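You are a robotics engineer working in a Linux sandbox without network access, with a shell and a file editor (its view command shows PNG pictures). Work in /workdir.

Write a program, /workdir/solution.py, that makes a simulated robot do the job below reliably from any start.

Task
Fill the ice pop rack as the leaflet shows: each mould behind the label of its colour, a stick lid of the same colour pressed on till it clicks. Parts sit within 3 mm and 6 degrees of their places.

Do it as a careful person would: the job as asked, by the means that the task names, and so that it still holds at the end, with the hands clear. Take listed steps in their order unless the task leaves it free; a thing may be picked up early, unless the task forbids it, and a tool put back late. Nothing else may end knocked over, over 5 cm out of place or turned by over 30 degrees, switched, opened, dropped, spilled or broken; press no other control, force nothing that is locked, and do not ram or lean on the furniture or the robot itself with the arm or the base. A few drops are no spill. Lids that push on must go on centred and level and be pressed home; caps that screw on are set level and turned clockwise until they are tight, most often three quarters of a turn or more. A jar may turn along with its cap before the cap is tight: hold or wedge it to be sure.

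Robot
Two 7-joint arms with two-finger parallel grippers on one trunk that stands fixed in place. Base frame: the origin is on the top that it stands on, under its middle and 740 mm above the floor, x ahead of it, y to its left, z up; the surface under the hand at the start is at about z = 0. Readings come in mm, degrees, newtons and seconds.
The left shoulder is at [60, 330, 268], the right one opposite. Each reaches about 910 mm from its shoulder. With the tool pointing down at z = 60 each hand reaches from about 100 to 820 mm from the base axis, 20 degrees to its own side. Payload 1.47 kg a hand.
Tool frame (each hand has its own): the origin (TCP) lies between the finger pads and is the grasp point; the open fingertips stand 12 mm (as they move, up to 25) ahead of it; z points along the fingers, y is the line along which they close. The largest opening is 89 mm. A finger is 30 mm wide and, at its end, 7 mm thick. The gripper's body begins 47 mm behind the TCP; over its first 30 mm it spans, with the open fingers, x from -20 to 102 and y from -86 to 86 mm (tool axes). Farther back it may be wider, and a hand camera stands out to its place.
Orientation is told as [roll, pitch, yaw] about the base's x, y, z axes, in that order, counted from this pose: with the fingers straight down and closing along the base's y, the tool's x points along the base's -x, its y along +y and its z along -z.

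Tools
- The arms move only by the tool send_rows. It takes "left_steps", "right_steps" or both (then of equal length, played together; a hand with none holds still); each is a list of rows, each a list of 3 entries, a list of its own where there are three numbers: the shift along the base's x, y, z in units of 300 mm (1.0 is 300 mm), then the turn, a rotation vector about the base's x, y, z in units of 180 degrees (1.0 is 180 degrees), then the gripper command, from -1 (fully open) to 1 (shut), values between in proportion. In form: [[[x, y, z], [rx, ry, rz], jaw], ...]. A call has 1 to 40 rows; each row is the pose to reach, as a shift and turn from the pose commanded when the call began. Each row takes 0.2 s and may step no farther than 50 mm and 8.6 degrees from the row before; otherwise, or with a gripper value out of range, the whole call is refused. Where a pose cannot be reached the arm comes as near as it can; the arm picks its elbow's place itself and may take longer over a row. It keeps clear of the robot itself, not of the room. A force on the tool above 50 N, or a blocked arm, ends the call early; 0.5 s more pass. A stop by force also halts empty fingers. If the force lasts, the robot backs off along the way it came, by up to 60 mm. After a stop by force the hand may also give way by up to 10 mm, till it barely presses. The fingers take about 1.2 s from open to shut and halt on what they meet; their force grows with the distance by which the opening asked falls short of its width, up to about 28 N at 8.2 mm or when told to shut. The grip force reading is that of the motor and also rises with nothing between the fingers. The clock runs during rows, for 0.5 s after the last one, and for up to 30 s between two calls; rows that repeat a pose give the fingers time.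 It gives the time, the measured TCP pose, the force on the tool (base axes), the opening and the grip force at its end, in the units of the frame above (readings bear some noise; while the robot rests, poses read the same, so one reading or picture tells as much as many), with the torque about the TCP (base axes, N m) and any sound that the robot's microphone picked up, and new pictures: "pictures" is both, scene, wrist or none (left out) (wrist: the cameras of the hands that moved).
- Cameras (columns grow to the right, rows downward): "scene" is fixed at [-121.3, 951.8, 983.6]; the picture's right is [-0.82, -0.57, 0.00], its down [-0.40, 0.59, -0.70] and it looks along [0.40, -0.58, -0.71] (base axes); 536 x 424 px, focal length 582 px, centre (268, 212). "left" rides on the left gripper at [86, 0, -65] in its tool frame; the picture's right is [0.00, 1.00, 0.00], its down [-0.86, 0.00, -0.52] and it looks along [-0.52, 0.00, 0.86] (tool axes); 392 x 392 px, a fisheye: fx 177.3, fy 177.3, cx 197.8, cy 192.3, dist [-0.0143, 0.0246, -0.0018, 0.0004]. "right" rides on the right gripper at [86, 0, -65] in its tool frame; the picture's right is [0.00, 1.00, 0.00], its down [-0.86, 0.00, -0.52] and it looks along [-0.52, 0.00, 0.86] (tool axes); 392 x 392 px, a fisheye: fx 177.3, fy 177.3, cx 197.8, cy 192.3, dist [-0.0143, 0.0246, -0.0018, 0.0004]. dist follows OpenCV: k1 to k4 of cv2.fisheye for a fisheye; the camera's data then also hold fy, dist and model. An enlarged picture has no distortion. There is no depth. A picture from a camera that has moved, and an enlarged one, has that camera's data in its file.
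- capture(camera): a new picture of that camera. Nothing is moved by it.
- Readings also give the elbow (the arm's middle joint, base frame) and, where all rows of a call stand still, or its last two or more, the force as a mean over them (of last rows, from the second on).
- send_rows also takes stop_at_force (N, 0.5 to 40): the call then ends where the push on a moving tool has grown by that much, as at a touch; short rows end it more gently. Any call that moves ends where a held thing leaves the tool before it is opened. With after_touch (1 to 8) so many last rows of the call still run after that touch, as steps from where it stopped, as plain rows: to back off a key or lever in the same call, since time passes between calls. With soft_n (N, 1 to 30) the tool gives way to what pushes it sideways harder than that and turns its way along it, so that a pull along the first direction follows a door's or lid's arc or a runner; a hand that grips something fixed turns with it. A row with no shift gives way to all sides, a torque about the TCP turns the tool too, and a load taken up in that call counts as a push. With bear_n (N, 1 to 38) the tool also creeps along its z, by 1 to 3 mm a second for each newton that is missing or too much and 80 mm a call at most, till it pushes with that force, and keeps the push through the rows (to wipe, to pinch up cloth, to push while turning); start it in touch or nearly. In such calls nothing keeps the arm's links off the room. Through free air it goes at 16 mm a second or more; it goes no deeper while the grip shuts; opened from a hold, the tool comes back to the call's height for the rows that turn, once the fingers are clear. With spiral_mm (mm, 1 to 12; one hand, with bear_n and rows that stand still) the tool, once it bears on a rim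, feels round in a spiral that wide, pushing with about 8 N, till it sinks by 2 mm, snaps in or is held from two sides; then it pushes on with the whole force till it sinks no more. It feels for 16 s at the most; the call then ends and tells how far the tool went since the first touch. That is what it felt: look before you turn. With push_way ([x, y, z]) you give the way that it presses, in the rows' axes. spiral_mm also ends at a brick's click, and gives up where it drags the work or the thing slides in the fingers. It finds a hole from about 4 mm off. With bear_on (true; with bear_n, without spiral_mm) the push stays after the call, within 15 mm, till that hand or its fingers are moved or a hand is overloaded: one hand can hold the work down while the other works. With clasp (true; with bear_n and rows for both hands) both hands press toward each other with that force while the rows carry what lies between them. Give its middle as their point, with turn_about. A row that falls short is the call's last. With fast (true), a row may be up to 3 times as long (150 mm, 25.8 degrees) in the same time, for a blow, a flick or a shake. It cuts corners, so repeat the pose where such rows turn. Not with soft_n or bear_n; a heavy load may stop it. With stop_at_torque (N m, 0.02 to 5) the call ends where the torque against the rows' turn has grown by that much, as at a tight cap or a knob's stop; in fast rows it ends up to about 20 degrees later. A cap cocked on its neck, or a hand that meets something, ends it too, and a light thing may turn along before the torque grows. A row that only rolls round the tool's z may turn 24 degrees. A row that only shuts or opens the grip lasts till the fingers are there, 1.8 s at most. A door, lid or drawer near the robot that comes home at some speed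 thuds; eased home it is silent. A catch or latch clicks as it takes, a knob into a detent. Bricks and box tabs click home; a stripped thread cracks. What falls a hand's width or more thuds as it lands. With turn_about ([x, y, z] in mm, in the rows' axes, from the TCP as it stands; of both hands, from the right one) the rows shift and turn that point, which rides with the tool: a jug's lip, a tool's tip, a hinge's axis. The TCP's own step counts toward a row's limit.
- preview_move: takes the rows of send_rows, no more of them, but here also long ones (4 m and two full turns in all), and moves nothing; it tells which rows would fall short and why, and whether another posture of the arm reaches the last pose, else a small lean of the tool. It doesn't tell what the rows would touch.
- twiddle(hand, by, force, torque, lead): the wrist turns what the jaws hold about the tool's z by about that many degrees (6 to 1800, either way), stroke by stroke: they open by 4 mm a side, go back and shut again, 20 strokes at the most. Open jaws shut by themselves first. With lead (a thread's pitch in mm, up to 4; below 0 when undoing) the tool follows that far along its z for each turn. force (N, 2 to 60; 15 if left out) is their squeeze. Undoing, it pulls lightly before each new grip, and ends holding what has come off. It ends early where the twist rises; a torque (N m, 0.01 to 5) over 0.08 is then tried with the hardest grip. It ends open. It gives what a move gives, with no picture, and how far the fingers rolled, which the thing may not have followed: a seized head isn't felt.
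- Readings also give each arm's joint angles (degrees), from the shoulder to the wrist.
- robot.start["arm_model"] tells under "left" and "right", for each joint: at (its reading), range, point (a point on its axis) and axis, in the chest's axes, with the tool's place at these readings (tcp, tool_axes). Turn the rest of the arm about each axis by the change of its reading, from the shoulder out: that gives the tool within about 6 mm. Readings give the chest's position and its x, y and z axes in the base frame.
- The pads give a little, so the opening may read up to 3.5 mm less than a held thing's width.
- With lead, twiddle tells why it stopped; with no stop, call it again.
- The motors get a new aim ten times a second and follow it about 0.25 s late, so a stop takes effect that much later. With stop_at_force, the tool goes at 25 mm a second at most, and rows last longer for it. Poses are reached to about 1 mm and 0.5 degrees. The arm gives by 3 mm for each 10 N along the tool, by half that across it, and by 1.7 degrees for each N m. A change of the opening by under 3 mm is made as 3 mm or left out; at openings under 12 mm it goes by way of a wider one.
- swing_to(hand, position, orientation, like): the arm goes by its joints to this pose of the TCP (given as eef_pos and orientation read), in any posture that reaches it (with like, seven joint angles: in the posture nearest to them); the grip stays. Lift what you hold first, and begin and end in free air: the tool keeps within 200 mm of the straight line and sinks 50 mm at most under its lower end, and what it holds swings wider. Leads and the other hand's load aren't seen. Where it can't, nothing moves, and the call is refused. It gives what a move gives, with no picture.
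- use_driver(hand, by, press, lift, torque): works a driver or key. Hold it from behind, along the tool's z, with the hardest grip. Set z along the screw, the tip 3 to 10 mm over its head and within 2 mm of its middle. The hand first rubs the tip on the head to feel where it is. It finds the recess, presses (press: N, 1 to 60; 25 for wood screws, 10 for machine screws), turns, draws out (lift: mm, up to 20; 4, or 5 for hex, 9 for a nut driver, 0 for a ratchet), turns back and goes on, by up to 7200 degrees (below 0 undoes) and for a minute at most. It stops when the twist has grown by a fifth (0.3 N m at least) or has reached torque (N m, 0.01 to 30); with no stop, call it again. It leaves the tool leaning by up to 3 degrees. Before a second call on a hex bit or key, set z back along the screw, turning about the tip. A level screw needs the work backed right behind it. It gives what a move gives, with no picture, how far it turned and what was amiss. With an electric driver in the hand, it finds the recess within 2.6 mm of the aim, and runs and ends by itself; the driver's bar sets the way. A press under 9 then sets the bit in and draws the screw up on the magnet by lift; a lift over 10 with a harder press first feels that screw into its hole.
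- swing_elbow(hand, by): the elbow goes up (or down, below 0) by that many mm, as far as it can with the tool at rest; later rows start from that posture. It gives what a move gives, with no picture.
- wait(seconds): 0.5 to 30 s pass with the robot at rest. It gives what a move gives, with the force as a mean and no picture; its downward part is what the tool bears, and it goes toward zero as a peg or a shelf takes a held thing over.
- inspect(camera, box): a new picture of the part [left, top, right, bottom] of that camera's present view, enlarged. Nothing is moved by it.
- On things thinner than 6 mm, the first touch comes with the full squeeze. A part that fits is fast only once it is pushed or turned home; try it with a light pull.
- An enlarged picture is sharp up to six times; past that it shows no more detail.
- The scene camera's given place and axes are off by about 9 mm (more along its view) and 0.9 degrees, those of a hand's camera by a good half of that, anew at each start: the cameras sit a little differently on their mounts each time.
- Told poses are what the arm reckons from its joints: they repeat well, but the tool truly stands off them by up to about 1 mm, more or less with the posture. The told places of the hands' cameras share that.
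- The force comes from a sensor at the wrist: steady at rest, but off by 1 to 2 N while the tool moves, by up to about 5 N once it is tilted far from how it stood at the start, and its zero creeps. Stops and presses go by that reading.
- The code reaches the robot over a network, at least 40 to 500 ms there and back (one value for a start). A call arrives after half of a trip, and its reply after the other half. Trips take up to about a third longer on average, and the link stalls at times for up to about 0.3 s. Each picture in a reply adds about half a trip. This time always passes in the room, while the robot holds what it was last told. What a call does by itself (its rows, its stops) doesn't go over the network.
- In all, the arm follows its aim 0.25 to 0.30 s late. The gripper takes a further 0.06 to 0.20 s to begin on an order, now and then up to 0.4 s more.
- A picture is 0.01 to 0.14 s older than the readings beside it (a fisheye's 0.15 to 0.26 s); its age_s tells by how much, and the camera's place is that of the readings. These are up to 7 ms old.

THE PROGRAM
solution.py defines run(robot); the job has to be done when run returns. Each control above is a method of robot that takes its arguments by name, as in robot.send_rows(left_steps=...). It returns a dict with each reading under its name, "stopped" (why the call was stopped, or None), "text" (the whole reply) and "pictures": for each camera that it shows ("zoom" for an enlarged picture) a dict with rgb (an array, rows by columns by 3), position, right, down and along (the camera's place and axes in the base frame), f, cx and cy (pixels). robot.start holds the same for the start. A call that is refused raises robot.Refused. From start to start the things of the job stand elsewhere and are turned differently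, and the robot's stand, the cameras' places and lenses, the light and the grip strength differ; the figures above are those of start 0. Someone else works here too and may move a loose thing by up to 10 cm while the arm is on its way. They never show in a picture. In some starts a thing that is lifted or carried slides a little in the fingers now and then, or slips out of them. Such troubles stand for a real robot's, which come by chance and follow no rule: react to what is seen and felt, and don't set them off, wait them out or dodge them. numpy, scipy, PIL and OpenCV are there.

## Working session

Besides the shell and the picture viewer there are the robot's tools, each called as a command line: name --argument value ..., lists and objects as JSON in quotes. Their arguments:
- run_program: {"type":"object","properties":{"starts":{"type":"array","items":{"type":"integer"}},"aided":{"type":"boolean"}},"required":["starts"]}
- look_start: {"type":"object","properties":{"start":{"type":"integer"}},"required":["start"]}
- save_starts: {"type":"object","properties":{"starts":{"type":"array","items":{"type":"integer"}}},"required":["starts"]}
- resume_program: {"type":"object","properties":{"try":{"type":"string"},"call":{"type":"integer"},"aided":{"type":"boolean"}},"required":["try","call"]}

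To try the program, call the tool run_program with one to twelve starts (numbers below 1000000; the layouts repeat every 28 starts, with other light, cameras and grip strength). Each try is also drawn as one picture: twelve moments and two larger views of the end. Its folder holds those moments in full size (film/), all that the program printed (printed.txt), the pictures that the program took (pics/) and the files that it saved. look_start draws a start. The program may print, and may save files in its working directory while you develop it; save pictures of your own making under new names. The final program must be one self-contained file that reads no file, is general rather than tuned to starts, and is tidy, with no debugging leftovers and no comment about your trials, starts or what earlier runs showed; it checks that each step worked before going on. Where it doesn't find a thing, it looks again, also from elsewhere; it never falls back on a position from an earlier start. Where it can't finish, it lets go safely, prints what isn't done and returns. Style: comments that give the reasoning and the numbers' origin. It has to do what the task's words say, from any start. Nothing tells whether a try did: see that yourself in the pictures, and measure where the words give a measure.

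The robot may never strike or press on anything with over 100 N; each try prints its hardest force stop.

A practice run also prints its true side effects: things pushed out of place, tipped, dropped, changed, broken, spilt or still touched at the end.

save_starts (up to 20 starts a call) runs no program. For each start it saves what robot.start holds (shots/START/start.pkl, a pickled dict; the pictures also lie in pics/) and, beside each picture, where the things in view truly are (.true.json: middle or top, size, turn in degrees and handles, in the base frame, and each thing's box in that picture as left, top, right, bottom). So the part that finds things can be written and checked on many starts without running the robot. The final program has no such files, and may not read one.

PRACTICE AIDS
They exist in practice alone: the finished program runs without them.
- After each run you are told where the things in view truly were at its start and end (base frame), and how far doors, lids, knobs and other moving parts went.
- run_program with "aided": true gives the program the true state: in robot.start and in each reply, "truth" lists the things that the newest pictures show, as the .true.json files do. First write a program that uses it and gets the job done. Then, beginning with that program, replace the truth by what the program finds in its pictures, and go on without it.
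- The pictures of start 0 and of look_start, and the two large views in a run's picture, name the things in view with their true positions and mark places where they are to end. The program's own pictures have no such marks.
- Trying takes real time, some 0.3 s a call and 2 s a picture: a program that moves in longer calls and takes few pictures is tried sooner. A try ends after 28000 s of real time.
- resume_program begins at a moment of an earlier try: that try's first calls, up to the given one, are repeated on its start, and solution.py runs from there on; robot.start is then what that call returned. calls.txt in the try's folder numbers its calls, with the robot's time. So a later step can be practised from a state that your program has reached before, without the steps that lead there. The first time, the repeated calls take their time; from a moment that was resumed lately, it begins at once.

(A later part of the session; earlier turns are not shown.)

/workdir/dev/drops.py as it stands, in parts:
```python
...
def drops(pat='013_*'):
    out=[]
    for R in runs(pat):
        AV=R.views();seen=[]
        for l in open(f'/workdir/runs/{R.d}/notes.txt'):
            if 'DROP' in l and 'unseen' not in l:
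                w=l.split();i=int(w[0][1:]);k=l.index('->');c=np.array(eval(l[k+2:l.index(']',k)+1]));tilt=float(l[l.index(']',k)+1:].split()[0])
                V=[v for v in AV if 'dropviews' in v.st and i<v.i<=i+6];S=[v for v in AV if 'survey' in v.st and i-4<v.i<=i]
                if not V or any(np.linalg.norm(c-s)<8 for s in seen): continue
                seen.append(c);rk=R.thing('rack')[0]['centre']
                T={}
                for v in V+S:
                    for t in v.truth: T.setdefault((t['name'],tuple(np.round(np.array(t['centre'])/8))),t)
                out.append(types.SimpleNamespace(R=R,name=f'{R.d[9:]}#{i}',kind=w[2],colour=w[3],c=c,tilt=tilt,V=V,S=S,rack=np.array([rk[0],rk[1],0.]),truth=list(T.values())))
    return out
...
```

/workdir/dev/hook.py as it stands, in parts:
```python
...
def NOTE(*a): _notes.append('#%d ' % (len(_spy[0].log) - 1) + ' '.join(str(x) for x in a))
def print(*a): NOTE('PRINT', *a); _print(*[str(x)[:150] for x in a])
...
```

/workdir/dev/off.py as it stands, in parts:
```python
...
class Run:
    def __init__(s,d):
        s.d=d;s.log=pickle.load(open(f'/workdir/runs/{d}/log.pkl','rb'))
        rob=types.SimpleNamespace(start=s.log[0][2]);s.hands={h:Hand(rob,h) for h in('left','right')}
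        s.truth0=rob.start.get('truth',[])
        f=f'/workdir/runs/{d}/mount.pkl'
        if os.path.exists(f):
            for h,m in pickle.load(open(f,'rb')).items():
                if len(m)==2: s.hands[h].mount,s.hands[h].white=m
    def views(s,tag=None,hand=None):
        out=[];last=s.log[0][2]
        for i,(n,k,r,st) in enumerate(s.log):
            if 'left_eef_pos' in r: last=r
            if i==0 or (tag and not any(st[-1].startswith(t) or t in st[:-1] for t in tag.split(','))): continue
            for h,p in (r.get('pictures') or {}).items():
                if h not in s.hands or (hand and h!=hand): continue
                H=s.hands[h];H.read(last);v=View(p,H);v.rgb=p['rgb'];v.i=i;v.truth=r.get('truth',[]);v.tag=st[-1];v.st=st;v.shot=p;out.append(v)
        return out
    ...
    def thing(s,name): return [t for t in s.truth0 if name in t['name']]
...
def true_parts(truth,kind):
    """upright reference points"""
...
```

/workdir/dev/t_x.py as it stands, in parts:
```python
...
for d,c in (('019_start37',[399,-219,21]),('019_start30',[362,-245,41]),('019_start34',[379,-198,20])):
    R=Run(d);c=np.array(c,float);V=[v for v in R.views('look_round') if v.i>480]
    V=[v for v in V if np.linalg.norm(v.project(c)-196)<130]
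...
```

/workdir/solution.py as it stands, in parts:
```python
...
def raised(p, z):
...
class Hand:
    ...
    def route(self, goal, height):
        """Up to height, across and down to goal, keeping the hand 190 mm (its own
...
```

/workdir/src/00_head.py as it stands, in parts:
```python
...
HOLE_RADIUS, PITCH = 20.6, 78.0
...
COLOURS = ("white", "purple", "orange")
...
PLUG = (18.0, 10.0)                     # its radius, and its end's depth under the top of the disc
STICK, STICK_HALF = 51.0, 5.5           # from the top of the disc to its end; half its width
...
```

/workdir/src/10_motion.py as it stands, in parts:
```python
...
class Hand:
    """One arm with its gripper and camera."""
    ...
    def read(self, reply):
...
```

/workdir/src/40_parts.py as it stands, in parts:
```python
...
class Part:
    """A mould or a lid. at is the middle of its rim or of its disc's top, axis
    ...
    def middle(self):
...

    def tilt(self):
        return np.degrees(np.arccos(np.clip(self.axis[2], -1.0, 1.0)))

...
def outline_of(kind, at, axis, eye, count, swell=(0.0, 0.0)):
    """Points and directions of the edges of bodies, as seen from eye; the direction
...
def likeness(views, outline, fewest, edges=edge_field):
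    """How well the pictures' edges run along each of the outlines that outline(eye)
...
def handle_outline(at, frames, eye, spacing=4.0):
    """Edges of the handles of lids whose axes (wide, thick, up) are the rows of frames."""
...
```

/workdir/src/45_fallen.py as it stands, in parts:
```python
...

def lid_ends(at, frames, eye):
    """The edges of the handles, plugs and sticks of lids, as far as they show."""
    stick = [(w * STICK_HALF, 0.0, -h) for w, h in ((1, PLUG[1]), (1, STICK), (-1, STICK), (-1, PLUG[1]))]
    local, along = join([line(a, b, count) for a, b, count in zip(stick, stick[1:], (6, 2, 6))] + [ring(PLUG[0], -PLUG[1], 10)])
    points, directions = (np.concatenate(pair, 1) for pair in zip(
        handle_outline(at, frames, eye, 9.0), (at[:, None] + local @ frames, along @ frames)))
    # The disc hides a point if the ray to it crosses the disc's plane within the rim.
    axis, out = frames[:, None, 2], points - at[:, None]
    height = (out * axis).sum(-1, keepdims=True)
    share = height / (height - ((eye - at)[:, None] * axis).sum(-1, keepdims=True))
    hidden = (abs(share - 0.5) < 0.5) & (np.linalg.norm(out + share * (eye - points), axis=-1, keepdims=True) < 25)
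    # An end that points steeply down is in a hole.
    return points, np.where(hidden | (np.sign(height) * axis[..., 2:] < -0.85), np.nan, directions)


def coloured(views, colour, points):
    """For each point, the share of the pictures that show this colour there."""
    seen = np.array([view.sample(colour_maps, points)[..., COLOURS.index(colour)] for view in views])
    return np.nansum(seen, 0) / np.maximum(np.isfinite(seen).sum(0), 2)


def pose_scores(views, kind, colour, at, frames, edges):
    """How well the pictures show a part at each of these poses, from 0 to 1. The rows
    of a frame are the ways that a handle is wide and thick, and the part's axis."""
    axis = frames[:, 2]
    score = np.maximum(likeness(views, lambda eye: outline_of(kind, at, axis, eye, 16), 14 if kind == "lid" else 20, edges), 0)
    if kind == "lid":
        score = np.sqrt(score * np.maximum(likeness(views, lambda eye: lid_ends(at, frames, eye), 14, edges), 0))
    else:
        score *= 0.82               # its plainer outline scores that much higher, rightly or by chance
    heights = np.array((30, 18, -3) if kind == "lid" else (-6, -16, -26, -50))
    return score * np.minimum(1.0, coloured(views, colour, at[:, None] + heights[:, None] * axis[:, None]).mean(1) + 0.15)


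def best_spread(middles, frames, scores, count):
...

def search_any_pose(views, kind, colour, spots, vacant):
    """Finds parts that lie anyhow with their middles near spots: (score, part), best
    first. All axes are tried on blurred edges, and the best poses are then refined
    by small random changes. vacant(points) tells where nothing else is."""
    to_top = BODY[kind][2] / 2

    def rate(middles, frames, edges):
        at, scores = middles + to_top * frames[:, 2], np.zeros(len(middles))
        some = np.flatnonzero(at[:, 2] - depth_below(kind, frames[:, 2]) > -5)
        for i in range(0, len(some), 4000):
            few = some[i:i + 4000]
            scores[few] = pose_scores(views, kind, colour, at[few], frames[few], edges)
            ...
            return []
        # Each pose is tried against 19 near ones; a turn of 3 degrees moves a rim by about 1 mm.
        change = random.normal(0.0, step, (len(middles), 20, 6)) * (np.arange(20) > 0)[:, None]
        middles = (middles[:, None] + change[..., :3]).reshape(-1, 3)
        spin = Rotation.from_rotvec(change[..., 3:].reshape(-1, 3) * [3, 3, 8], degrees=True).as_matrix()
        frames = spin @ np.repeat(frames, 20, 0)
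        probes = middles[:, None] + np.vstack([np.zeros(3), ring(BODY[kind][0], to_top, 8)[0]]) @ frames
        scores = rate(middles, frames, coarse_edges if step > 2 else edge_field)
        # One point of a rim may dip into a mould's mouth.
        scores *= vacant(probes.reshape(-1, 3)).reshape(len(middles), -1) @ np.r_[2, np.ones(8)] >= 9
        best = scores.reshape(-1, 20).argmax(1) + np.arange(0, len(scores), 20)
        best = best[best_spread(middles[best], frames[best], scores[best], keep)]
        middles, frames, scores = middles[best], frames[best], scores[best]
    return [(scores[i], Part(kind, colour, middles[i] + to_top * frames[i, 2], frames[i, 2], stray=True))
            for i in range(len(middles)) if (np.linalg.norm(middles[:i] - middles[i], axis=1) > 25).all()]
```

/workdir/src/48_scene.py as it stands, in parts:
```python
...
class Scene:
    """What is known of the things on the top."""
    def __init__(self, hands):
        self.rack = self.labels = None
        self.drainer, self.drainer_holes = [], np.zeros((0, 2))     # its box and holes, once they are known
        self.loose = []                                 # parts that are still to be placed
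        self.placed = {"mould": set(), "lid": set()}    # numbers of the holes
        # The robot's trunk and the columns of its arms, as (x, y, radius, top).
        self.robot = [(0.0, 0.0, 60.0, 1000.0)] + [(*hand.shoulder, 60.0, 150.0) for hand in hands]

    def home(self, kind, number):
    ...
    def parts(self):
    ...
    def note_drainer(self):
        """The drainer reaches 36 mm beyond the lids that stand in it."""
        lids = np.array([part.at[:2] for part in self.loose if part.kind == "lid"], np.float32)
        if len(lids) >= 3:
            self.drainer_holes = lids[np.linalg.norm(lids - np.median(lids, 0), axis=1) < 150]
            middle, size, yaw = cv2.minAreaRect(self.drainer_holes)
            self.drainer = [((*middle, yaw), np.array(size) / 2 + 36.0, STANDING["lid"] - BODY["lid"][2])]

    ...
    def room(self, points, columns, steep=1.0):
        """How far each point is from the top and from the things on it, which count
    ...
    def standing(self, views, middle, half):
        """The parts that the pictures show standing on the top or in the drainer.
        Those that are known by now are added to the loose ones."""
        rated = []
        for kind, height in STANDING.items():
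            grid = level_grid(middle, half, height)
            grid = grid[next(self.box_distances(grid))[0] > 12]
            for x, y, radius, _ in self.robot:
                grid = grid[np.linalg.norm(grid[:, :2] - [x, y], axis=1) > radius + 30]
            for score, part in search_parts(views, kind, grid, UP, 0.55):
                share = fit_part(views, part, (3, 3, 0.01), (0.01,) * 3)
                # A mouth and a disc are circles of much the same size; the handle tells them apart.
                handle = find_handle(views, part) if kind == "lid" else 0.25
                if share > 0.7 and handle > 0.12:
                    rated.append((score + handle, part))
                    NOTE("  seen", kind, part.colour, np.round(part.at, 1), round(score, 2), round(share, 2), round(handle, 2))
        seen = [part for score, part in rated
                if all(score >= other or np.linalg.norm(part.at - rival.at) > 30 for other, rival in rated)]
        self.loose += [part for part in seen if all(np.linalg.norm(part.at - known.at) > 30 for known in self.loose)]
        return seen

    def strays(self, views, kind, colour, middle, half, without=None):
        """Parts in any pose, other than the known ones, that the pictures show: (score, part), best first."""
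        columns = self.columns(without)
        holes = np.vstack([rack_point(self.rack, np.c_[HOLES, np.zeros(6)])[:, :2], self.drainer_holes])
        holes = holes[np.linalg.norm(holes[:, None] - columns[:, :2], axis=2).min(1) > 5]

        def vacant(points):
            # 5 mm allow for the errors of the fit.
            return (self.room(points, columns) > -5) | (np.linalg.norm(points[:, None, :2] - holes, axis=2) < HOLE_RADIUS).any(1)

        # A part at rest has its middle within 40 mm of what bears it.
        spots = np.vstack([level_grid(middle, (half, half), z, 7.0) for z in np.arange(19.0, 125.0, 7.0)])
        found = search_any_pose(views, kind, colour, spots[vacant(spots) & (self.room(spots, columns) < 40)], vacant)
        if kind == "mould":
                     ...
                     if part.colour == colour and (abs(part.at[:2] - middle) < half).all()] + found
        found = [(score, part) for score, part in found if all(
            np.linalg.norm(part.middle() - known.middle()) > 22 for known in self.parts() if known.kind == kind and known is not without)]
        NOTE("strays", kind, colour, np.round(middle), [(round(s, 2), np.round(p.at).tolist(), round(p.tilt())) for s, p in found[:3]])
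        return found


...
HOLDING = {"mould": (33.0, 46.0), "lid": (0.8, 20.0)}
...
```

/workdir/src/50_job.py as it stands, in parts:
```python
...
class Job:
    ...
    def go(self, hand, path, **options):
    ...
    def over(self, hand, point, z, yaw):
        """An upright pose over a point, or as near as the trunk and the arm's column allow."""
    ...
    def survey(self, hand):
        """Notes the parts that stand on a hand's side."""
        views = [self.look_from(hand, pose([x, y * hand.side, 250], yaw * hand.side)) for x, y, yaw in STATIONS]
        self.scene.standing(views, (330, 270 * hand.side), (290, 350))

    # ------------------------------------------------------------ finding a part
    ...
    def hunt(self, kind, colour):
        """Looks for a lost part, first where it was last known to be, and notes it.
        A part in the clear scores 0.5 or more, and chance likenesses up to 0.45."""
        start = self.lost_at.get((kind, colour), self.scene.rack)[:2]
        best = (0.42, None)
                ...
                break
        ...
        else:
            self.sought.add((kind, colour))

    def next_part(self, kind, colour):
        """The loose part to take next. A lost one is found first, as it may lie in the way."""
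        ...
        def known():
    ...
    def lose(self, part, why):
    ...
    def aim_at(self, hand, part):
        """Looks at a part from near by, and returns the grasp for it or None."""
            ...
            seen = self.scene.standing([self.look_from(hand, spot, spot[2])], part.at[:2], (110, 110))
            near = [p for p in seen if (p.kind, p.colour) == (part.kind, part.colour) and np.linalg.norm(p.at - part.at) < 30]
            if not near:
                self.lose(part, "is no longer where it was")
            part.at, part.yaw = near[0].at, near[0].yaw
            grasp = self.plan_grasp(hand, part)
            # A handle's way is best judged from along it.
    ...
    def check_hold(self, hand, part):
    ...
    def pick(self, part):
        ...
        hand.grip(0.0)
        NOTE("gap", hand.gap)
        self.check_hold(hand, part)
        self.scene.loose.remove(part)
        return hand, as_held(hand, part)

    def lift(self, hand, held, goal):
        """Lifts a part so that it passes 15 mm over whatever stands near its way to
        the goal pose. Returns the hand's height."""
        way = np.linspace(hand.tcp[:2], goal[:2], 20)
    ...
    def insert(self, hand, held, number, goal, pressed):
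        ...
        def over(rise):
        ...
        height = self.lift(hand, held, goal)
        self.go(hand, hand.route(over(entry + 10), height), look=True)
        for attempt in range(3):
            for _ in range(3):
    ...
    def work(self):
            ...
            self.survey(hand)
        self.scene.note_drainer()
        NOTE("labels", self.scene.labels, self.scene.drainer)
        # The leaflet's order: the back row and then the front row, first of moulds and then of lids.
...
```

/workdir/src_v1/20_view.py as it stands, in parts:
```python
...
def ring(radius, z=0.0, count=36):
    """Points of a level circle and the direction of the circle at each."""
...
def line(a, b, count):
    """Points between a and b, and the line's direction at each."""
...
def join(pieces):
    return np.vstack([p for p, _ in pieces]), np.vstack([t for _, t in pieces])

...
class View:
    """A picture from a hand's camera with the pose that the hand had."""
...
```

```bash
cd /workdir/dev && cat > mkset.py <<'E'
# compact data set of the lid searches in logged runs: dev/set/RUN.pkl
from off import *
import re
os.makedirs('set',exist_ok=True)
N=types.SimpleNamespace
def shots(R):
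    out=[];last=R.log[0][2]
    for i,(n,k,r,st) in enumerate(R.log):
        if 'left_eef_pos' in r: last=r
        for h,p in (r.get('pictures') or {}).items():
            if i and h in R.hands: out.append(N(i=i,st=st,h=h,p=p,truth=r.get('truth',[]),read={k:v for k,v in last.items() if k.startswith(h)}))
    return out
def normal(t): return t['tilt']<3 and (t['centre'][2]<52 or abs(t['centre'][2]-74)<0.6)
for d in sorted(glob.glob('/workdir/runs/'+sys.argv[1])):
    R=Run(os.path.basename(d));AV=shots(R);seen=set();dr=R.thing('drainer')[0];rk=R.thing('rack')[0]['centre'];out=[]
    for l in open(d+'/notes.txt'):
        m=re.match(r'#(\d+) strays (lid|mould) (\w+) \[(.*?)\]',l)
        if m:
            i=int(m[1]);kind,colour=m[2],m[3];spot=np.array(m[4].split(),float);V=[v for v in AV if 'look_round' in v.st and i-6<v.i<=i]
            close='measure' in V[-1].st;W=[v for v in AV if i-14<v.i<=i and 'look_round' in v.st]
        elif 'DROP' in l and '->' in l and 'unseen' not in l:
            w=l.split();i=int(w[0][1:]);k=l.index('->');spot=np.array(eval(l[k+2:l.index(']',k)+1]))[:2]+[3,-2];kind,colour=w[2],w[3]
            W=V=[v for v in AV if 'dropviews' in v.st and i<v.i<=i+6];close=True
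            if not V: continue
        else: continue
        T=[]
        for v in W:
            for t in v.truth: T=[u for u in T if not(u['name']==t['name'] and np.linalg.norm(np.subtract(u['centre'],t['centre']))<12)]+[t]
        half=42 if close else 150
        real=[t for t in T if colour in t['name'] and kind in t['name'] and (not normal(t) or close and np.linalg.norm(t['centre'][:2]-spot)<8 and t['centre'][2]<52 and abs(t['centre'][2]-43)>1)]
        inside=[t for t in real if (abs(t['centre'][:2]-spot)<half-8).all()]
        key=(kind,colour,close,tuple(np.round(np.array(inside[0]['centre'])/10)) if inside else 0,tuple(np.round(spot/60)) if not(close and inside) else 0)
        if key in seen or (not inside and not close and np.linalg.norm(spot-rk[:2])>220): continue
        seen.add(key)
        out.append(N(name=f'{R.d[9:]}#{i}',kind=kind,colour=colour,V=[N(h=v.h,p=v.p,read=v.read) for v in V],spot=spot,half=half,real=real,inside=inside,known=[t for t in T if normal(t) and not any(t is u for u in real)],rack=np.array([rk[0],rk[1],0.]),dr=dr))
    pickle.dump((R.log[0][2],{h:(H.mount,H.white) for h,H in R.hands.items()},out),open(f'set/{R.d}.pkl','wb'));print(R.d,len(out),end='; ')
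    del R,AV
E
cat > t_f4.py <<'E'
# replays searches from dev/set; labels hypotheses by the truth.  args: c|w|names ; env K, PAT
from off import *
import off
from multiprocessing import Pool
off.NOTE=lambda *a:None;cv2.setNumThreads(1)
def load():
    D=[]
    for f in sorted(glob.glob('set/'+os.environ.get('PAT','*')+'.pkl')):
        start,cal,out=pickle.load(open(f,'rb'));hands={h:Hand(types.SimpleNamespace(start=start),h) for h in cal}
        for h in cal: hands[h].mount,hands[h].white=cal[h]
        for d in out: d.hands=hands;d.truth0=start['truth']
        D+=[d for d in out if d.kind==os.environ.get('K','lid')]
    return D
def views_of(d):
    V=[]
    for v in d.V:
        d.hands[v.h].read(v.read);V.append(View(v.p,d.hands[v.h]));V[-1].rgb=v.p['rgb']
    return V
def scene_of(d):
    S=Scene(list(d.hands.values()));S.rack=d.rack;S.labels=list(COLOURS)
    S.drainer=[((*d.dr['centre'][:2],d.dr['yaw']),np.array([100,72.]),54)]
    S.drainer_holes=np.array([a[:2] for c,a,t in true_parts(d.truth0,'lid')])
    for k in('mould','lid'):
        for c,a,t in true_parts(d.known,k):
            n=[n for n in range(6) if np.linalg.norm(S.home(k,n)-a)<4]
            if n: S.placed[k].add(n[0])
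            elif all(np.linalg.norm(a-p.at)>3 for p in S.loose): S.loose.append(Part(k,c,a))
    return S
def centre(p): return p.at-p.axis*(7.8 if p.kind=='lid' else 33)
def one(k):
    d=D[k];F=scene_of(d).strays(views_of(d),d.kind,d.colour,d.spot,d.half)
    hit=[max([(s,np.linalg.norm(centre(p)-t['centre']),abs(p.tilt()-t['tilt'])) for s,p in F if np.linalg.norm(centre(p)-t['centre'])<12]+[(0,0,0)]) for t in d.inside]
    false=max([(s,np.round(p.at).astype(int).tolist(),round(p.tilt())) for s,p in F if all(np.linalg.norm(centre(p)-t['centre'])>30 for t in d.real)]+[(0,0,0)])
    return hit,false
D=load()
if __name__=='__main__':
    if len(sys.argv)>1: D=[d for d in D if d.name in sys.argv[1:] or sys.argv[1]=='c' and d.half==42 or sys.argv[1]=='w' and d.half>42]
    with Pool(2) as P: T=P.map(one,range(len(D)),1)
    for half in (42,150):
        H=[(h,d,t) for (hs,f),d in zip(T,D) if d.half==half for h,t in zip(hs,d.inside)];Fs=sorted([(f,d.name) for (h,f),d in zip(T,D) if d.half==half],key=lambda a:-a[0][0])
        if not Fs: continue
        if H:
            print(half,'real',len(H),'pct 10/25/50/75',np.percentile([h[0] for h,_,_ in H],[10,25,50,75]).round(2),'err',np.percentile([h[1:] for h,_,_ in H],90,0).round(1))
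            print(' low:',' '.join(f"{d.name}{d.colour[0]}z{u['centre'][2]:.0f}t{u['tilt']}={h[0]:.2f}" for h,d,u in sorted(H,key=lambda a:a[0][0])[:12]))
        print(' false:',' '.join(f'{n}z{f[1][2]}t{f[2]}={f[0]:.2f}' for f,n in Fs[:12] if f[0]))
    print(len(D),'cases')
E
export OMP_NUM_THREADS=1 OPENBLAS_NUM_THREADS=1; timeout 200 python3 mkset.py '01[359]_*'; du -sh set; time timeout 370 python3 t_f4.py c
```

```text
013_start14 5; 013_start15 6; 013_start16 8; 013_start18 6; 013_start19 5; 013_start20 5; 013_start21 4; 013_start22 4; 015_start23 20; 015_start24 19; 015_start25 18; 019_start30 28; 019_start31 13; 019_start32 17; 019_start34 18; 019_start35 22; 019_start37 22; 315M	set
real	6m10.030s
user	0m0.346s
sys	0m0.156s
```

```bash
cd /workdir/dev && pkill -f t_f4.py; export OMP_NUM_THREADS=1 OPENBLAS_NUM_THREADS=1; timeout 120 python3 -c "
import time;t=time.time()
from t_f4 import *
print(len(D),sum(d.half==42 for d in D),round(time.time()-t,1))
for k in (0,40,80,120):
    t=time.time();print(D[k].name,D[k].half,one(k),round(time.time()-t,1),flush=True)
"; free -m | head -2
```

```text
144 97 2.1
14#141 42 ([(np.float64(0.5115485536012804), np.float64(1.9271319268559188), np.float64(3.2740757739650093))], (np.float64(0.34749539854752776), [261, 38, 58], 31)) 10.4
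23#523 150 ([], (np.float64(0.5203115660311816), [266, 5, 75], 31)) 9.1
30#580 42 ([(np.float64(0.5299687534602546), np.float64(3.790327884692718), np.float64(1.911191314094026))], (np.float64(0.12156646058642295), [359, -478, 31], 114)) 4.6
35#395 150 ([], (np.float64(0.4512290915403707), [270, 78, 72], 150)) 42.3
               total        used        free      shared  buff/cache   available
Mem:            3984         403        3185          13         623        3581
```

```bash
cd /workdir && cp -r src /tmp/src_before && python3 - <<'E'
def sub(f,a,b):
    s=open(f).read(); assert s.count(a)==1,(f,a,s.count(a)); open(f,'w').write(s.replace(a,b))
F='src/45_fallen.py'
s=open(F).read()
a=s.index('def lid_ends');b=s.index('def coloured')
s=s[:a]+'''def past_disc(at, frames, eye, points, directions):
    """These edges of lids, as far as they show."""
    # The disc hides a point if the ray to it crosses the disc's plane within the rim.
    axis, out = frames[:, None, 2], points - at[:, None]
    height = (out * axis).sum(-1, keepdims=True)
    share = height / (height - ((eye - at)[:, None] * axis).sum(-1, keepdims=True))
    hidden = (abs(share - 0.5) < 0.5) & (np.linalg.norm(out + share * (eye - points), axis=-1, keepdims=True) < 25)
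    # An end that points steeply down is in a hole.
    return points, np.where(hidden | (np.sign(height) * axis[..., 2:] < -0.85), np.nan, directions)


def lid_rounds(at, frames, eye):
    """The edges of the discs and plugs of lids."""
    points, directions = ring(PLUG[0], -PLUG[1], 10)
    return join([outline_of("lid", at, frames[:, 2], eye, 16),
                 past_disc(at, frames, eye, at[:, None] + points @ frames, directions @ frames)])


def lid_ends(at, frames, eye):
    """The edges of their handles and sticks."""
    stick = [(w * STICK_HALF, 0.0, -h) for w, h in ((1, PLUG[1]), (1, STICK), (-1, STICK), (-1, PLUG[1]))]
    points, directions = join([line(a, b, count) for a, b, count in zip(stick, stick[1:], (6, 2, 6))])
    return past_disc(at, frames, eye, *join([handle_outline(at, frames, eye, 9.0),
                                             (at[:, None] + points @ frames, directions @ frames)]))


'''+s[b:]
open(F,'w').write(s)
sub(F,'''    score = np.maximum(likeness(views, lambda eye: outline_of(kind, at, axis, eye, 16), 14 if kind == "lid" else 20, edges), 0)
    if kind == "lid":
        score = np.sqrt(score * np.maximum(likeness(views, lambda eye: lid_ends(at, frames, eye), 14, edges), 0))
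    else:
        score *= 0.82               # its plainer outline scores that much higher, rightly or by chance
''','''    if kind == "lid":
        # Holes and mouths are round too, so the ends have to show as well.
        rounds, ends = (likeness(views, lambda eye: piece(at, frames, eye), 14, edges) for piece in (lid_rounds, lid_ends))
        score = np.sqrt(np.maximum(rounds, 0) * np.maximum(ends, 0))
    else:
        # A mould's plainer outline scores a fifth higher, rightly or by chance.
        score = 0.82 * np.maximum(likeness(views, lambda eye: outline_of(kind, at, axis, eye, 16), 20, edges), 0)
''')
sub('src/20_view.py','return np.vstack([p for p, _ in pieces]), np.vstack([t for _, t in pieces])','return np.concatenate([p for p, _ in pieces], -2), np.concatenate([t for _, t in pieces], -2)')
sub(F,'''        # One point of a rim may dip into a mould's mouth.
        scores *= vacant(probes.reshape(-1, 3)).reshape(len(middles), -1) @ np.r_[2, np.ones(8)] >= 9
''','''        # 5 mm allow for the errors of the fit, and one point of a rim may dip into a mould's mouth.
        free = room(probes.reshape(-1, 3)).reshape(len(middles), -1)
        scores *= (free[:, 0] > -1) & ((free < -5).sum(1) <= 1)
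''')
sub(F,'spots, vacant):','spots, room):')
sub(F,'vacant(points) tells where nothing else is.','room(points) is their distance from other things.')
S='src/48_scene.py'
sub(S,'''        def vacant(points):
            # 5 mm allow for the errors of the fit.
            return (self.room(points, columns) > -5) | (np.linalg.norm(points[:, None, :2] - holes, axis=2) < HOLE_RADIUS).any(1)
''','''        def room(points):
            in_hole = (np.linalg.norm(points[:, None, :2] - holes, axis=2) < HOLE_RADIUS).any(1)
            return np.maximum(self.room(points, columns), np.where(in_hole, 0.0, -np.inf))
''')
sub(S,'spots[vacant(spots) & (self.room(spots, columns) < 40)], vacant)','spots[abs(room(spots) - 17.5) < 22.5], room)')
sub(S,'# A part at rest has its middle within 40 mm of what bears it.','# A part at rest has its middle within 40 mm of what bears it; the grid may miss it by 5.')
E
cd dev; export OMP_NUM_THREADS=1 OPENBLAS_NUM_THREADS=1; nohup timeout 1500 python3 t_f4.py c > /tmp/c1.txt 2>&1 &
sleep 560; cat /tmp/c1.txt
```

```text
42 real 80 pct 10/25/50/75 [0.5  0.55 0.63 0.68] err [2.3 4.5]
 low: 18#212oz24t116=0.00 24#259oz88t69=0.00 14#225pz69t67=0.34 21#245wz57t87=0.43 24#212oz89t97=0.47 35#330wz24t117=0.48 32#344pz20t70=0.49 14#141oz24t113=0.49 15#218oz37t142=0.50 25#362wz73t117=0.50 34#477pz20t67=0.50 32#531wz98t1=0.51
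 false: 14#162z80t155=0.40 19#187z41t158=0.38 24#206z79t27=0.36 22#189z37t171=0.36 23#476z79t24=0.35 34#350z83t31=0.35 30#771z87t39=0.35 14#141z64t83=0.35 25#380z83t30=0.34 20#183z88t170=0.34 30#332z88t31=0.34 30#480z86t34=0.34
97 cases
```

```bash
cd /workdir && python3 - <<'E'
def sub(f,a,b):
    s=open(f).read(); assert s.count(a)==1,(f,a,s.count(a)); open(f,'w').write(s.replace(a,b))
S='src/48_scene.py';J='src/50_job.py'
sub(S,'''        self.placed = {"mould": set(), "lid": set()}    # numbers of the holes
''','''        self.placed = {"mould": set(), "lid": set()}    # numbers of the holes
        self.phantoms = []                              # likenesses of parts, where the fingers found nothing
''')
sub(S,'''        found = [(score, part) for score, part in found if all(
            np.linalg.norm(part.middle() - known.middle()) > 22 for known in self.parts() if known.kind == kind and known is not without)]
''','''        others = [other for other in self.parts() + self.phantoms if other.kind == kind and other is not without]
        found = [(score, part) for score, part in found
                 if all(np.linalg.norm(part.middle() - other.middle()) > 22 for other in others)]
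''')
sub(J,'''        NOTE("gap", hand.gap)
        self.check_hold(hand, part)
        self.scene.loose.remove(part)
''','''        NOTE("gap", hand.gap)
        if part.stray and part.mishaps and hand.gap < HOLDING[part.kind][0]:
            self.scene.phantoms.append(part)
            self.lose(part, "isn't where it seems to be")
        self.check_hold(hand, part)
        self.scene.loose.remove(part)
        self.scene.phantoms.clear()     # this part may come to lie at one's place
''')
sub(J,'''            self.sought.add((kind, colour))
''','''            self.sought.add((kind, colour))
            self.scene.phantoms.clear()     # one of them may have been the part after all
''')
sub(J,'chance likenesses up to 0.45.','chance likenesses up to 0.4.')
E
cd dev; export OMP_NUM_THREADS=1 OPENBLAS_NUM_THREADS=1; nohup sh -c 'K=mould timeout 900 python3 t_f4.py > /tmp/m1.txt 2>&1; timeout 1500 python3 t_f4.py w > /tmp/w1.txt 2>&1' >/dev/null 2>&1 &
sleep 540; cat /tmp/m1.txt /tmp/w1.txt
```

```text
42 real 47 pct 10/25/50/75 [0.62 0.67 0.69 0.72] err [2.4 3.1]
 low: 30#221oz19t86=0.51 16#45pz20t86=0.56 23#46wz67t62=0.58 19#88wz19t86=0.58 16#83wz19t86=0.60 19#50pz20t86=0.63 21#100pz20t86=0.65 35#141pz20t86=0.66 25#109oz68t86=0.66 32#66pz34t0=0.66 25#133oz19t86=0.67 34#271oz19t86=0.67
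 false: 30#173z58t153=0.47 14#119z55t176=0.44 24#72z36t169=0.43 31#78z44t162=0.40 37#214z35t163=0.40 31#141z26t90=0.40 30#101z34t96=0.38 30#203z54t162=0.37 30#179z56t160=0.36 23#46z57t164=0.35 37#68z35t98=0.32 15#131z92t20=0.30
150 real 17 pct 10/25/50/75 [0.64 0.68 0.71 0.73] err [3.1 3.6]
 low: 23#40wz67t62=0.56 30#215oz19t86=0.62 32#139oz19t86=0.65 25#103oz68t86=0.66 37#62pz68t87=0.68 30#95wz83t0=0.69 34#265oz19t86=0.69 37#183oz20t86=0.70 23#120oz20t86=0.71 34#225oz20t86=0.71 34#136oz83t0=0.71 35#110pz34t180=0.72
 false: 24#40z60t45=0.58 35#110z49t167=0.52 30#95z74t44=0.51 30#167z75t38=0.50 30#191z46t175=0.50 32#126z64t40=0.50 31#46z48t173=0.48 34#46z60t36=0.46 30#215z57t163=0.45 23#40z56t42=0.44 31#135z58t153=0.42 34#136z66t134=0.41
76 cases
```

```bash
cd /workdir && cat /tmp/w1.txt; awk '{n=substr($1,2)+0} n>=38&&n<=66' runs/016_start36/notes.txt | grep -E "purple" | sed -E 's/ +/ /g' | cut -c1-100; python3 - <<'E'
import pickle
L=pickle.load(open('/workdir/runs/016_start36/log.pkl','rb'));last=None
for i,(n,k,r,st) in enumerate(L[:66]):
    T=[t['centre'][:2] for t in r.get('truth',[]) if 'purple ice' in t['name']]
    if len(T)==2 and T!=last: print(i,T);last=T
E
```

```text
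#40 seen mould purple [189.3 151.9 67. ] 0.88 0.86 0.25
#40 PRINT the purple mould is no longer where it was; trying again
#51 seen mould purple [159.1 143.2 67. ] 0.86 0.92 0.25
#51 PRINT the purple mould is no longer where it was; trying again
#63 seen mould purple [435. 89.3 67. ] 0.9 0.88 0.25
#64 grasp the purple mould [435. 89.3 73.1 72.5 0. ]
0 [[246.0, 166.0], [434.0, 88.0]]
40 [[164.0, 143.0], [434.0, 88.0]]
41 [[160.0, 142.0], [434.0, 88.0]]
```

```bash
cd /workdir && python3 - <<'E'
def sub(f,a,b):
    s=open(f).read(); assert s.count(a)==1,(f,a,s.count(a)); open(f,'w').write(s.replace(a,b))
S='src/48_scene.py';J='src/50_job.py';P='src/40_parts.py'
sub(S,'''        """The parts that the pictures show standing on the top or in the drainer.
        Those that are known by now are added to the loose ones."""''','''        """The parts that the pictures show standing on the top or in the drainer."""''')
sub(S,'''        seen = [part for score, part in rated
                if all(score >= other or np.linalg.norm(part.at - rival.at) > 30 for other, rival in rated)]
        self.loose += [part for part in seen if all(np.linalg.norm(part.at - known.at) > 30 for known in self.loose)]
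        return seen
''','''        return [part for score, part in rated if all(score >= other or not part.overlaps(rival) for other, rival in rated)]

    def note(self, parts):
        self.loose += [part for part in parts if not any(part.overlaps(known) for known in self.loose)]
''')
sub(P,'''    def tilt(self):''','''    def overlaps(self, other):
        return np.linalg.norm(self.at - other.at) < 30

    def among(self, seen):
        """This part as it was newly seen, or None."""
        return next((p for p in seen if (p.kind, p.colour) == (self.kind, self.colour) and p.overlaps(self)), None)

    def tilt(self):''')
sub(S,'''        if len(lids) >= 3:
''','''        if len(lids) >= max(3, len(self.drainer_holes)):
''')
sub(J,'''        """Notes the parts that stand on a hand's side."""
''','''        """Notes the parts that stand on a hand's side, and forgets those that no longer do."""
        scene = self.scene
''')
sub(J,'''        self.scene.standing(views, (330, 270 * hand.side), (290, 350))
''','''        seen = scene.standing(views, (330, 270 * hand.side), (290, 350))
        scene.loose = [part for part in scene.loose if part.stray or part.at[1] * hand.side < 0 or part.among(seen)]
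        scene.note(seen)
        scene.note_drainer()
''')
sub(J,'''        self.scene.note_drainer()
        NOTE("labels"''','''        NOTE("labels"''')
sub(J,'''        self.scene.loose.remove(part)
        self.lost_at[part.kind, part.colour] = part.at
''','''        self.scene.loose = [other for other in self.scene.loose if other is not part]
        self.lost_at[part.kind, part.colour] = part.at
''')
sub(J,'''            near = [p for p in seen if (p.kind, p.colour) == (part.kind, part.colour) and np.linalg.norm(p.at - part.at) < 30]
            if not near:
                self.lose(part, "is no longer where it was")
            part.at, part.yaw = near[0].at, near[0].yaw
''','''            now = part.among(seen)
            if now is None:
                # Other things may have been moved with it.
                self.survey(hand)
                if part not in self.scene.loose:
                    self.lose(part, "is no longer where it was")
                part.stray = True
                return self.aim_at(hand, part)
            part.at, part.yaw = now.at, now.yaw
            self.scene.note(seen)
''')
sub(J,'''        self.go(hand, hand.route(over(entry + 10), height), look=True)
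''','''        self.go(hand, hand.route(raised(over(entry), max(height, over(entry)[2])), height), look=True)
''')
E
cat > dev/moved.py <<'E'

# ===== dev: the program's belief is shifted, as if rack or drainer had been moved =====
_orig_fill = Job.fill
_done = set()
def _fill(self, kind, number):
    S = self.scene; rng = np.random.default_rng(int(abs(S.rack[1]) * 1000) + number)
    if (kind, number) not in _done:
        _done.add((kind, number)); a = rng.uniform(0, 6.28); d = rng.uniform(15, 90) * np.array([np.cos(a), np.sin(a), 0])
        if (kind, number) in (('mould', 0), ('mould', 4), ('lid', 4)):
            d[0] = np.clip(d[0], -40, 60); S.rack = S.rack + d + [0, 0, rng.uniform(-10, 10)]; NOTE('PRINT shift rack', d.round())
        if (kind, number) in (('lid', 2), ('lid', 0)):
            for p in S.loose: p.at = p.at + d
            S.drainer_holes = S.drainer_holes + d[:2]; S.drainer = [((pl[0] + d[0], pl[1] + d[1], pl[2]), h, t) for pl, h, t in S.drainer]; NOTE('PRINT shift drainer', d.round())
    return _orig_fill(self, kind, number)
Job.fill = _fill
E
cat src/*.py dev/hook.py dev/moved.py > solution.py; python3 -m py_compile solution.py; sleep 120; cat /tmp/w1.txt
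```

```text
(no output)
```

run_program --starts '[38,39,40]' --aided true

```text
start 38: the program ran to its end; ended at 1064 s after 386 calls; force stops 0; side effects: none; picture: runs/020_start38/film.png
truly, at the start (base frame, mm): white ice pop mould middle [372.0, 272.0, 34.0], turned 57.0 degrees; white ice pop mould middle [294.0, 395.0, 34.0], turned -85.0 degrees; purple ice pop mould middle [155.0, 109.0, 34.0], turned -66.0 degrees; purple ice pop mould middle [385.0, 176.0, 34.0], turned -94.0 degrees; orange ice pop mould middle [238.0, 317.0, 34.0], turned -56.0 degrees; orange ice pop mould middle [390.0, 376.0, 34.0], turned -57.0 degrees; white stick lid middle [210.0, -341.0, 51.0], turned -91.0 degrees; white stick lid middle [288.0, -212.0, 51.0], turned -91.0 degrees; purple stick lid middle [285.0, -342.0, 51.0], turned -91.0 degrees; purple stick lid middle [212.0, -276.0, 51.0], turned -91.0 degrees; orange stick lid middle [213.0, -211.0, 51.0], turned -91.0 degrees; orange stick lid middle [287.0, -277.0, 51.0], turned -91.0 degrees; leaflet middle [536.0, -21.0, 133.0], turned -89.0 degrees; ice pop rack middle [310.0, 0.0, 25.0], turned -90.0 degrees; stick drainer middle [249.0, -277.0, 27.0], turned -91.0 degrees
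truly, at the end (base frame, mm): white ice pop mould middle [348.0, 77.0, 43.0], turned 37.0 degrees; white ice pop mould middle [271.0, 77.0, 43.0], turned -85.0 degrees; purple ice pop mould middle [271.0, -1.0, 43.0], turned -70.0 degrees; purple ice pop mould middle [349.0, 0.0, 43.0], turned -89.0 degrees; orange ice pop mould middle [271.0, -79.0, 43.0], turned -106.0 degrees; orange ice pop mould middle [349.0, -78.0, 43.0], turned -55.0 degrees; white stick lid middle [271.0, 77.0, 74.0], turned -90.0 degrees; white stick lid middle [348.0, 77.0, 74.0], turned -90.0 degrees; purple stick lid middle [349.0, 0.0, 74.0], turned -90.0 degrees; purple stick lid middle [271.0, -1.0, 74.0], turned -90.0 degrees; orange stick lid middle [271.0, -79.0, 74.0], turned -90.0 degrees; orange stick lid middle [349.0, -78.0, 74.0], turned -90.0 degrees; stick drainer middle [249.0, -276.0, 27.0], turned -91.0 degrees
the rack isn't where it was; trying again
the rack isn't where it was; trying again
the orange lid is no longer where it was; trying again
the white lid is no longer where it was; trying again
the rack isn't where it was; trying again
all done: six moulds are in place with their lids clicked on

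start 39: the program ran to its end; ended at 958 s after 385 calls; force stops 0; side effects: none; picture: runs/020_start39/film.png
truly, at the start (base frame, mm): white ice pop mould middle [366.0, 290.0, 34.0], turned -94.0 degrees; white ice pop mould middle [210.0, 304.0, 34.0], turned 18.0 degrees; purple ice pop mould middle [154.0, 161.0, 34.0], turned -77.0 degrees; purple ice pop mould middle [407.0, 209.0, 34.0], turned -112.0 degrees; orange ice pop mould middle [311.0, 178.0, 34.0], turned -26.0 degrees; orange ice pop mould middle [287.0, 351.0, 34.0], turned -85.0 degrees; white stick lid middle [246.0, -358.0, 51.0], turned -65.0 degrees; white stick lid middle [258.0, -209.0, 51.0], turned -65.0 degrees; purple stick lid middle [314.0, -326.0, 51.0], turned -65.0 degrees; purple stick lid middle [218.0, -299.0, 51.0], turned -65.0 degrees; orange stick lid middle [190.0, -240.0, 51.0], turned -65.0 degrees; orange stick lid middle [286.0, -267.0, 51.0], turned -65.0 degrees; leaflet middle [564.0, 114.0, 133.0], turned -88.0 degrees; stick drainer middle [252.0, -283.0, 27.0], turned -65.0 degrees; ice pop rack middle [310.0, 0.0, 25.0], turned -90.0 degrees
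truly, at the end (base frame, mm): white ice pop mould middle [349.0, 77.0, 43.0], turned -128.0 degrees; white ice pop mould middle [270.0, 78.0, 43.0], turned -45.0 degrees; purple ice pop mould middle [271.0, 0.0, 43.0], turned -75.0 degrees; purple ice pop mould middle [348.0, 0.0, 43.0], turned -107.0 degrees; orange ice pop mould middle [348.0, -79.0, 43.0], turned -24.0 degrees; orange ice pop mould middle [270.0, -78.0, 43.0], turned -88.0 degrees; white stick lid middle [270.0, 78.0, 74.0], turned -90.0 degrees; white stick lid middle [349.0, 77.0, 74.0], turned -90.0 degrees; purple stick lid middle [348.0, 0.0, 74.0], turned -90.0 degrees; purple stick lid middle [271.0, 0.0, 74.0], turned -90.0 degrees; orange stick lid middle [270.0, -78.0, 74.0], turned -90.0 degrees; orange stick lid middle [348.0, -79.0, 74.0], turned -90.0 degrees; stick drainer middle [252.0, -284.0, 27.0], turned -65.0 degrees
the rack isn't where it was; trying again
the rack isn't where it was; trying again
the orange lid is no longer where it was; trying again
the white lid is no longer where it was; trying again
the rack isn't where it was; trying again
all done: six moulds are in place with their lids clicked on

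start 40: the program ran to its end; ended at 992 s after 420 calls; force stops 0; side effects: none; picture: runs/020_start40/film.png
truly, at the start (base frame, mm): white ice pop mould middle [383.0, 392.0, 34.0], turned -101.0 degrees; white ice pop mould middle [286.0, 476.0, 34.0], turned -110.0 degrees; purple ice pop mould middle [272.0, 296.0, 34.0], turned -101.0 degrees; purple ice pop mould middle [340.0, 304.0, 34.0], turned -77.0 degrees; orange ice pop mould middle [275.0, 373.0, 34.0], turned 104.0 degrees; orange ice pop mould middle [362.0, 507.0, 34.0], turned -118.0 degrees; white stick lid middle [368.0, -250.0, 51.0], turned -113.0 degrees; white stick lid middle [488.0, -160.0, 51.0], turned -113.0 degrees; purple stick lid middle [437.0, -279.0, 51.0], turned -113.0 degrees; purple stick lid middle [393.0, -190.0, 51.0], turned -113.0 degrees; orange stick lid middle [419.0, -130.0, 51.0], turned -113.0 degrees; orange stick lid middle [462.0, -220.0, 51.0], turned -113.0 degrees; leaflet middle [535.0, 166.0, 133.0], turned -87.0 degrees; stick drainer middle [428.0, -205.0, 27.0], turned -113.0 degrees; ice pop rack middle [310.0, 100.0, 25.0], turned -90.0 degrees
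truly, at the end (base frame, mm): white ice pop mould middle [348.0, 178.0, 43.0], turned -73.0 degrees; white ice pop mould middle [270.0, 178.0, 43.0], turned -108.0 degrees; purple ice pop mould middle [271.0, 100.0, 43.0], turned -112.0 degrees; purple ice pop mould middle [349.0, 99.0, 43.0], turned -120.0 degrees; orange ice pop mould middle [349.0, 21.0, 43.0], turned -117.0 degrees; white stick lid middle [348.0, 178.0, 74.0], turned -90.0 degrees; white stick lid middle [270.0, 178.0, 74.0], turned -90.0 degrees; purple stick lid middle [271.0, 100.0, 74.0], turned -90.0 degrees; purple stick lid middle [349.0, 99.0, 74.0], turned -90.0 degrees; orange stick lid middle [349.0, 21.0, 74.0], turned -90.0 degrees; orange stick lid middle [271.0, 22.0, 74.0], turned -91.0 degrees; stick drainer middle [426.0, -204.0, 27.0], turned -113.0 degrees
the rack isn't where it was; trying again
the purple mould doesn't go home; trying again
the rack isn't where it was; trying again
the orange lid is no longer where it was; trying again
the white lid is no longer where it was; trying again
the rack isn't where it was; trying again
all done: six moulds are in place with their lids clicked on
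```

```bash
cd /workdir; cat /tmp/w1.txt; python3 dev/sum.py '020_*' v; cd dev; timeout 200 python3 endchk.py '020_*'
```

```text
150 real 29 pct 10/25/50/75 [0.   0.49 0.54 0.63] err [3.7 5. ]
 low: 24#508wz56t14=0.00 37#493wz21t70=0.00 37#499wz21t70=0.00 37#505wz21t70=0.00 30#456pz41t155=0.37 24#200oz89t97=0.46 24#218oz89t97=0.48 25#356wz73t117=0.49 25#368wz73t117=0.51 30#326oz24t113=0.51 34#337oz20t67=0.52 24#343pz20t69=0.53
 false: 37#562z79t21=0.53 30#456z79t20=0.50 23#523z90t47=0.49 30#936z81t26=0.49 25#464z81t30=0.48 23#470z78t36=0.47 30#474z85t45=0.47 30#326z79t20=0.47 24#231z78t19=0.47 23#511z78t34=0.45 23#498z78t15=0.45 34#337z79t9=0.43
47 cases
start38 | #18 shift rack [-26.  42.   0.] | #29 the rack isn't where it was | #112 shift rack [-40.  39.   0.] | #122 the rack isn't where it was | #175 shift drainer [10. 45.  0.] | #182 the orange lid is no longer where it was | #235 shift drainer [-81.  15.   0.] | #243 the white lid is no longer where it was | #298 shift rack [35. -8.  0.] | #310 the rack isn't where it was | #386 all done: six moulds are in place with their lids clicked on
start39 | #18 shift rack [-20. -19.   0.] | #29 the rack isn't where it was | #114 shift rack [30. 17.  0.] | #126 the rack isn't where it was | #179 shift drainer [ 18. -24.   0.] | #186 the orange lid is no longer where it was | #235 shift drainer [68. 24.  0.] | #241 the white lid is no longer where it was | #296 shift rack [-15.  19.   0.] | #308 the rack isn't where it was | #385 all done: six moulds are in place with their lids clicked on
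start40 | #18 shift rack [49.  4.  0.] | #29 the rack isn't where it was | #88 the purple mould doesn't go home | #148 shift rack [24. 29.  0.] | #160 the rack isn't where it was | #213 shift drainer [ 13. -27.   0.] | #220 the orange lid is no longer where it was | #275 shift drainer [80. 21.  0.] | #281 the white lid is no longer where it was | #334 shift rack [-40. -31.   0.] | #344 the rack isn't where it was | #420 all done: six moulds are in place with their lids clicked on
020_start38 12 of 12 xy,z,tilt,yaw [1.4 0.  0.  0. ]
020_start39 12 of 12 xy,z,tilt,yaw [1.4 0.  0.  0. ]
020_start40 12 of 12 xy,z,tilt,yaw [1. 0. 0. 1.]
```

```bash
cd /workdir && awk '{n=substr($1,2)+0} n>=60&&n<=112' runs/020_start40/notes.txt | grep -v "seen" | sed -E 's/ +/ /g' | cut -c1-110; cd dev; cat > t_x.py <<'E'
from drops import *
R=Run('020_start40');V=[v for v in R.views('insert') if 60<v.i<110]
for v in V:
    T=min([t for t in v.truth if 'purple ice' in t['name']],key=lambda t:np.linalg.norm(t['centre']-v.tcp));print(v.i,v.tcp,T['centre'],T['tilt'],v.gap)
cv2.imwrite('v.png',np.hstack([v.rgb[90:330,80:320] for v in V[:6]])[...,::-1])
E
timeout 100 python3 t_x.py
```

```text
#60 rack [308.3, 99.5, -0.3] [0.98]
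#60 held [0. 0.] 0.73 0.98 [1.5 0.7 3. ] [-0.01 0. -1. ]
#63 t=196.8 ['insert', 'advance'] stopped in row 7 (left hand): the force on the tool changed by as much 
#63 touch 3.7 [-0.3 -0.1 0.3] 40.8
#65 in place mould 0 1 white 0.74 0.82 [-0.3 1.4 0. ]
#69 grasp the purple mould [341. 304.3 73.1 55. 0. ]
#72 gap 40.8
#75 rack [308.6, 99.9, -0.4] [0.98]
#75 held [-1.5 0. ] 0.84 1.0 [6.6 0.9 0.3] [ 0.02 -0. -1. ]
#76 rack [309.0, 99.5, -0.3] [0.99]
#76 held [1.5 9. ] 0.67 0.69 [ 9.4 0.5 -2.1] [-0.07 -0. -1. ]
#77 rack [309.0, 99.7, -0.3] [0.98]
#77 held [-1.5 9. ] 0.56 0.58 [ 8.8 1.2 -5.1] [-0.24 0. -0.97]
#79 t=226.7 ['insert', 'advance'] stopped in row 2 (left hand): the force on the tool changed by as much 
#79 touch 49.6 [-0.2 0.1 -0.2] 40.8
#80 rack [308.3, 99.7, -0.4] [0.98]
#80 held [-3. 18.] 0.52 0.49 [ 6. 0.1 -10.9] [-0.55 -0. -0.84]
#82 t=230.1 ['insert', 'advance'] stopped in row 2 (left hand): the force on the tool changed by as much 
#82 touch 49.4 [-0.4 0.2 0.5] 40.8
#83 rack [308.3, 99.9, -0.4] [0.98]
#83 held [10.5 9. ] 0.45 0.62 [10.5 0.6 3.7] [-0.33 0. -0.94]
#84 rack [308.3, 99.5, -0.4] [0.96]
#84 held [3. 9.] 0.5 0.56 [12. -0.7 4.6] [-0.45 0. -0.89]
#85 rack [308.1, 99.7, -0.4] [0.98]
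#85 held [4.5 9. ] 0.33 0.59 [13.4 0.9 7.5] [-0.57 -0. -0.82]
#87 t=237.0 ['insert', 'advance'] stopped in row 5 (left hand): the force on the tool changed by as much 
#87 touch 34.9 [-0.3 -0.3 0. ] 40.8
#88 PRINT the purple mould doesn't go home; trying again
#100 rack [308.9, 99.4, -0.3] [0.97 0.98 0.95]
#104 grasp the purple mould [344.3 294.1 73.1 130. 0. ]
#107 gap 41.6
#110 rack [308.6, 100.0, -0.4] [0.97]
#110 held [-1.5 0. ] 0.86 0.99 [3.3 0.5 2.3] [ 0. 0. -1.]
#111 rack [308.5, 100.0, -0.3] [0.99]
#111 held [ 0. -3.] 0.79 0.96 [3.1 0.5 2.3] [-0. 0. -1.]
65 [347.7 178.  152.6] [340.0, 304.0, 34.0] 0 60.4
75 [347.2  99.7 164.8] [348.0, 99.0, 125.0] 0 40.8
76 [347.7 106.1 126.6] [349.0, 105.0, 87.0] 1 40.8
77 [348.2 108.7 124.6] [349.0, 111.0, 85.0] 4 40.8
78 [347.8 109.5 122.9] [349.0, 118.0, 84.0] 14 40.8
80 [347.8 109.5 127.7] [349.0, 119.0, 89.0] 15 40.8
83 [347.8 109.  127.8] [348.0, 119.0, 90.0] 16 40.8
84 [346.4 108.3 133.2] [347.0, 122.0, 96.0] 22 40.8
85 [347.4 107.9 135.5] [349.0, 126.0, 101.0] 29 40.8
88 [347.9 108.2 140.6] [349.0, 127.0, 106.0] 31 40.8
```

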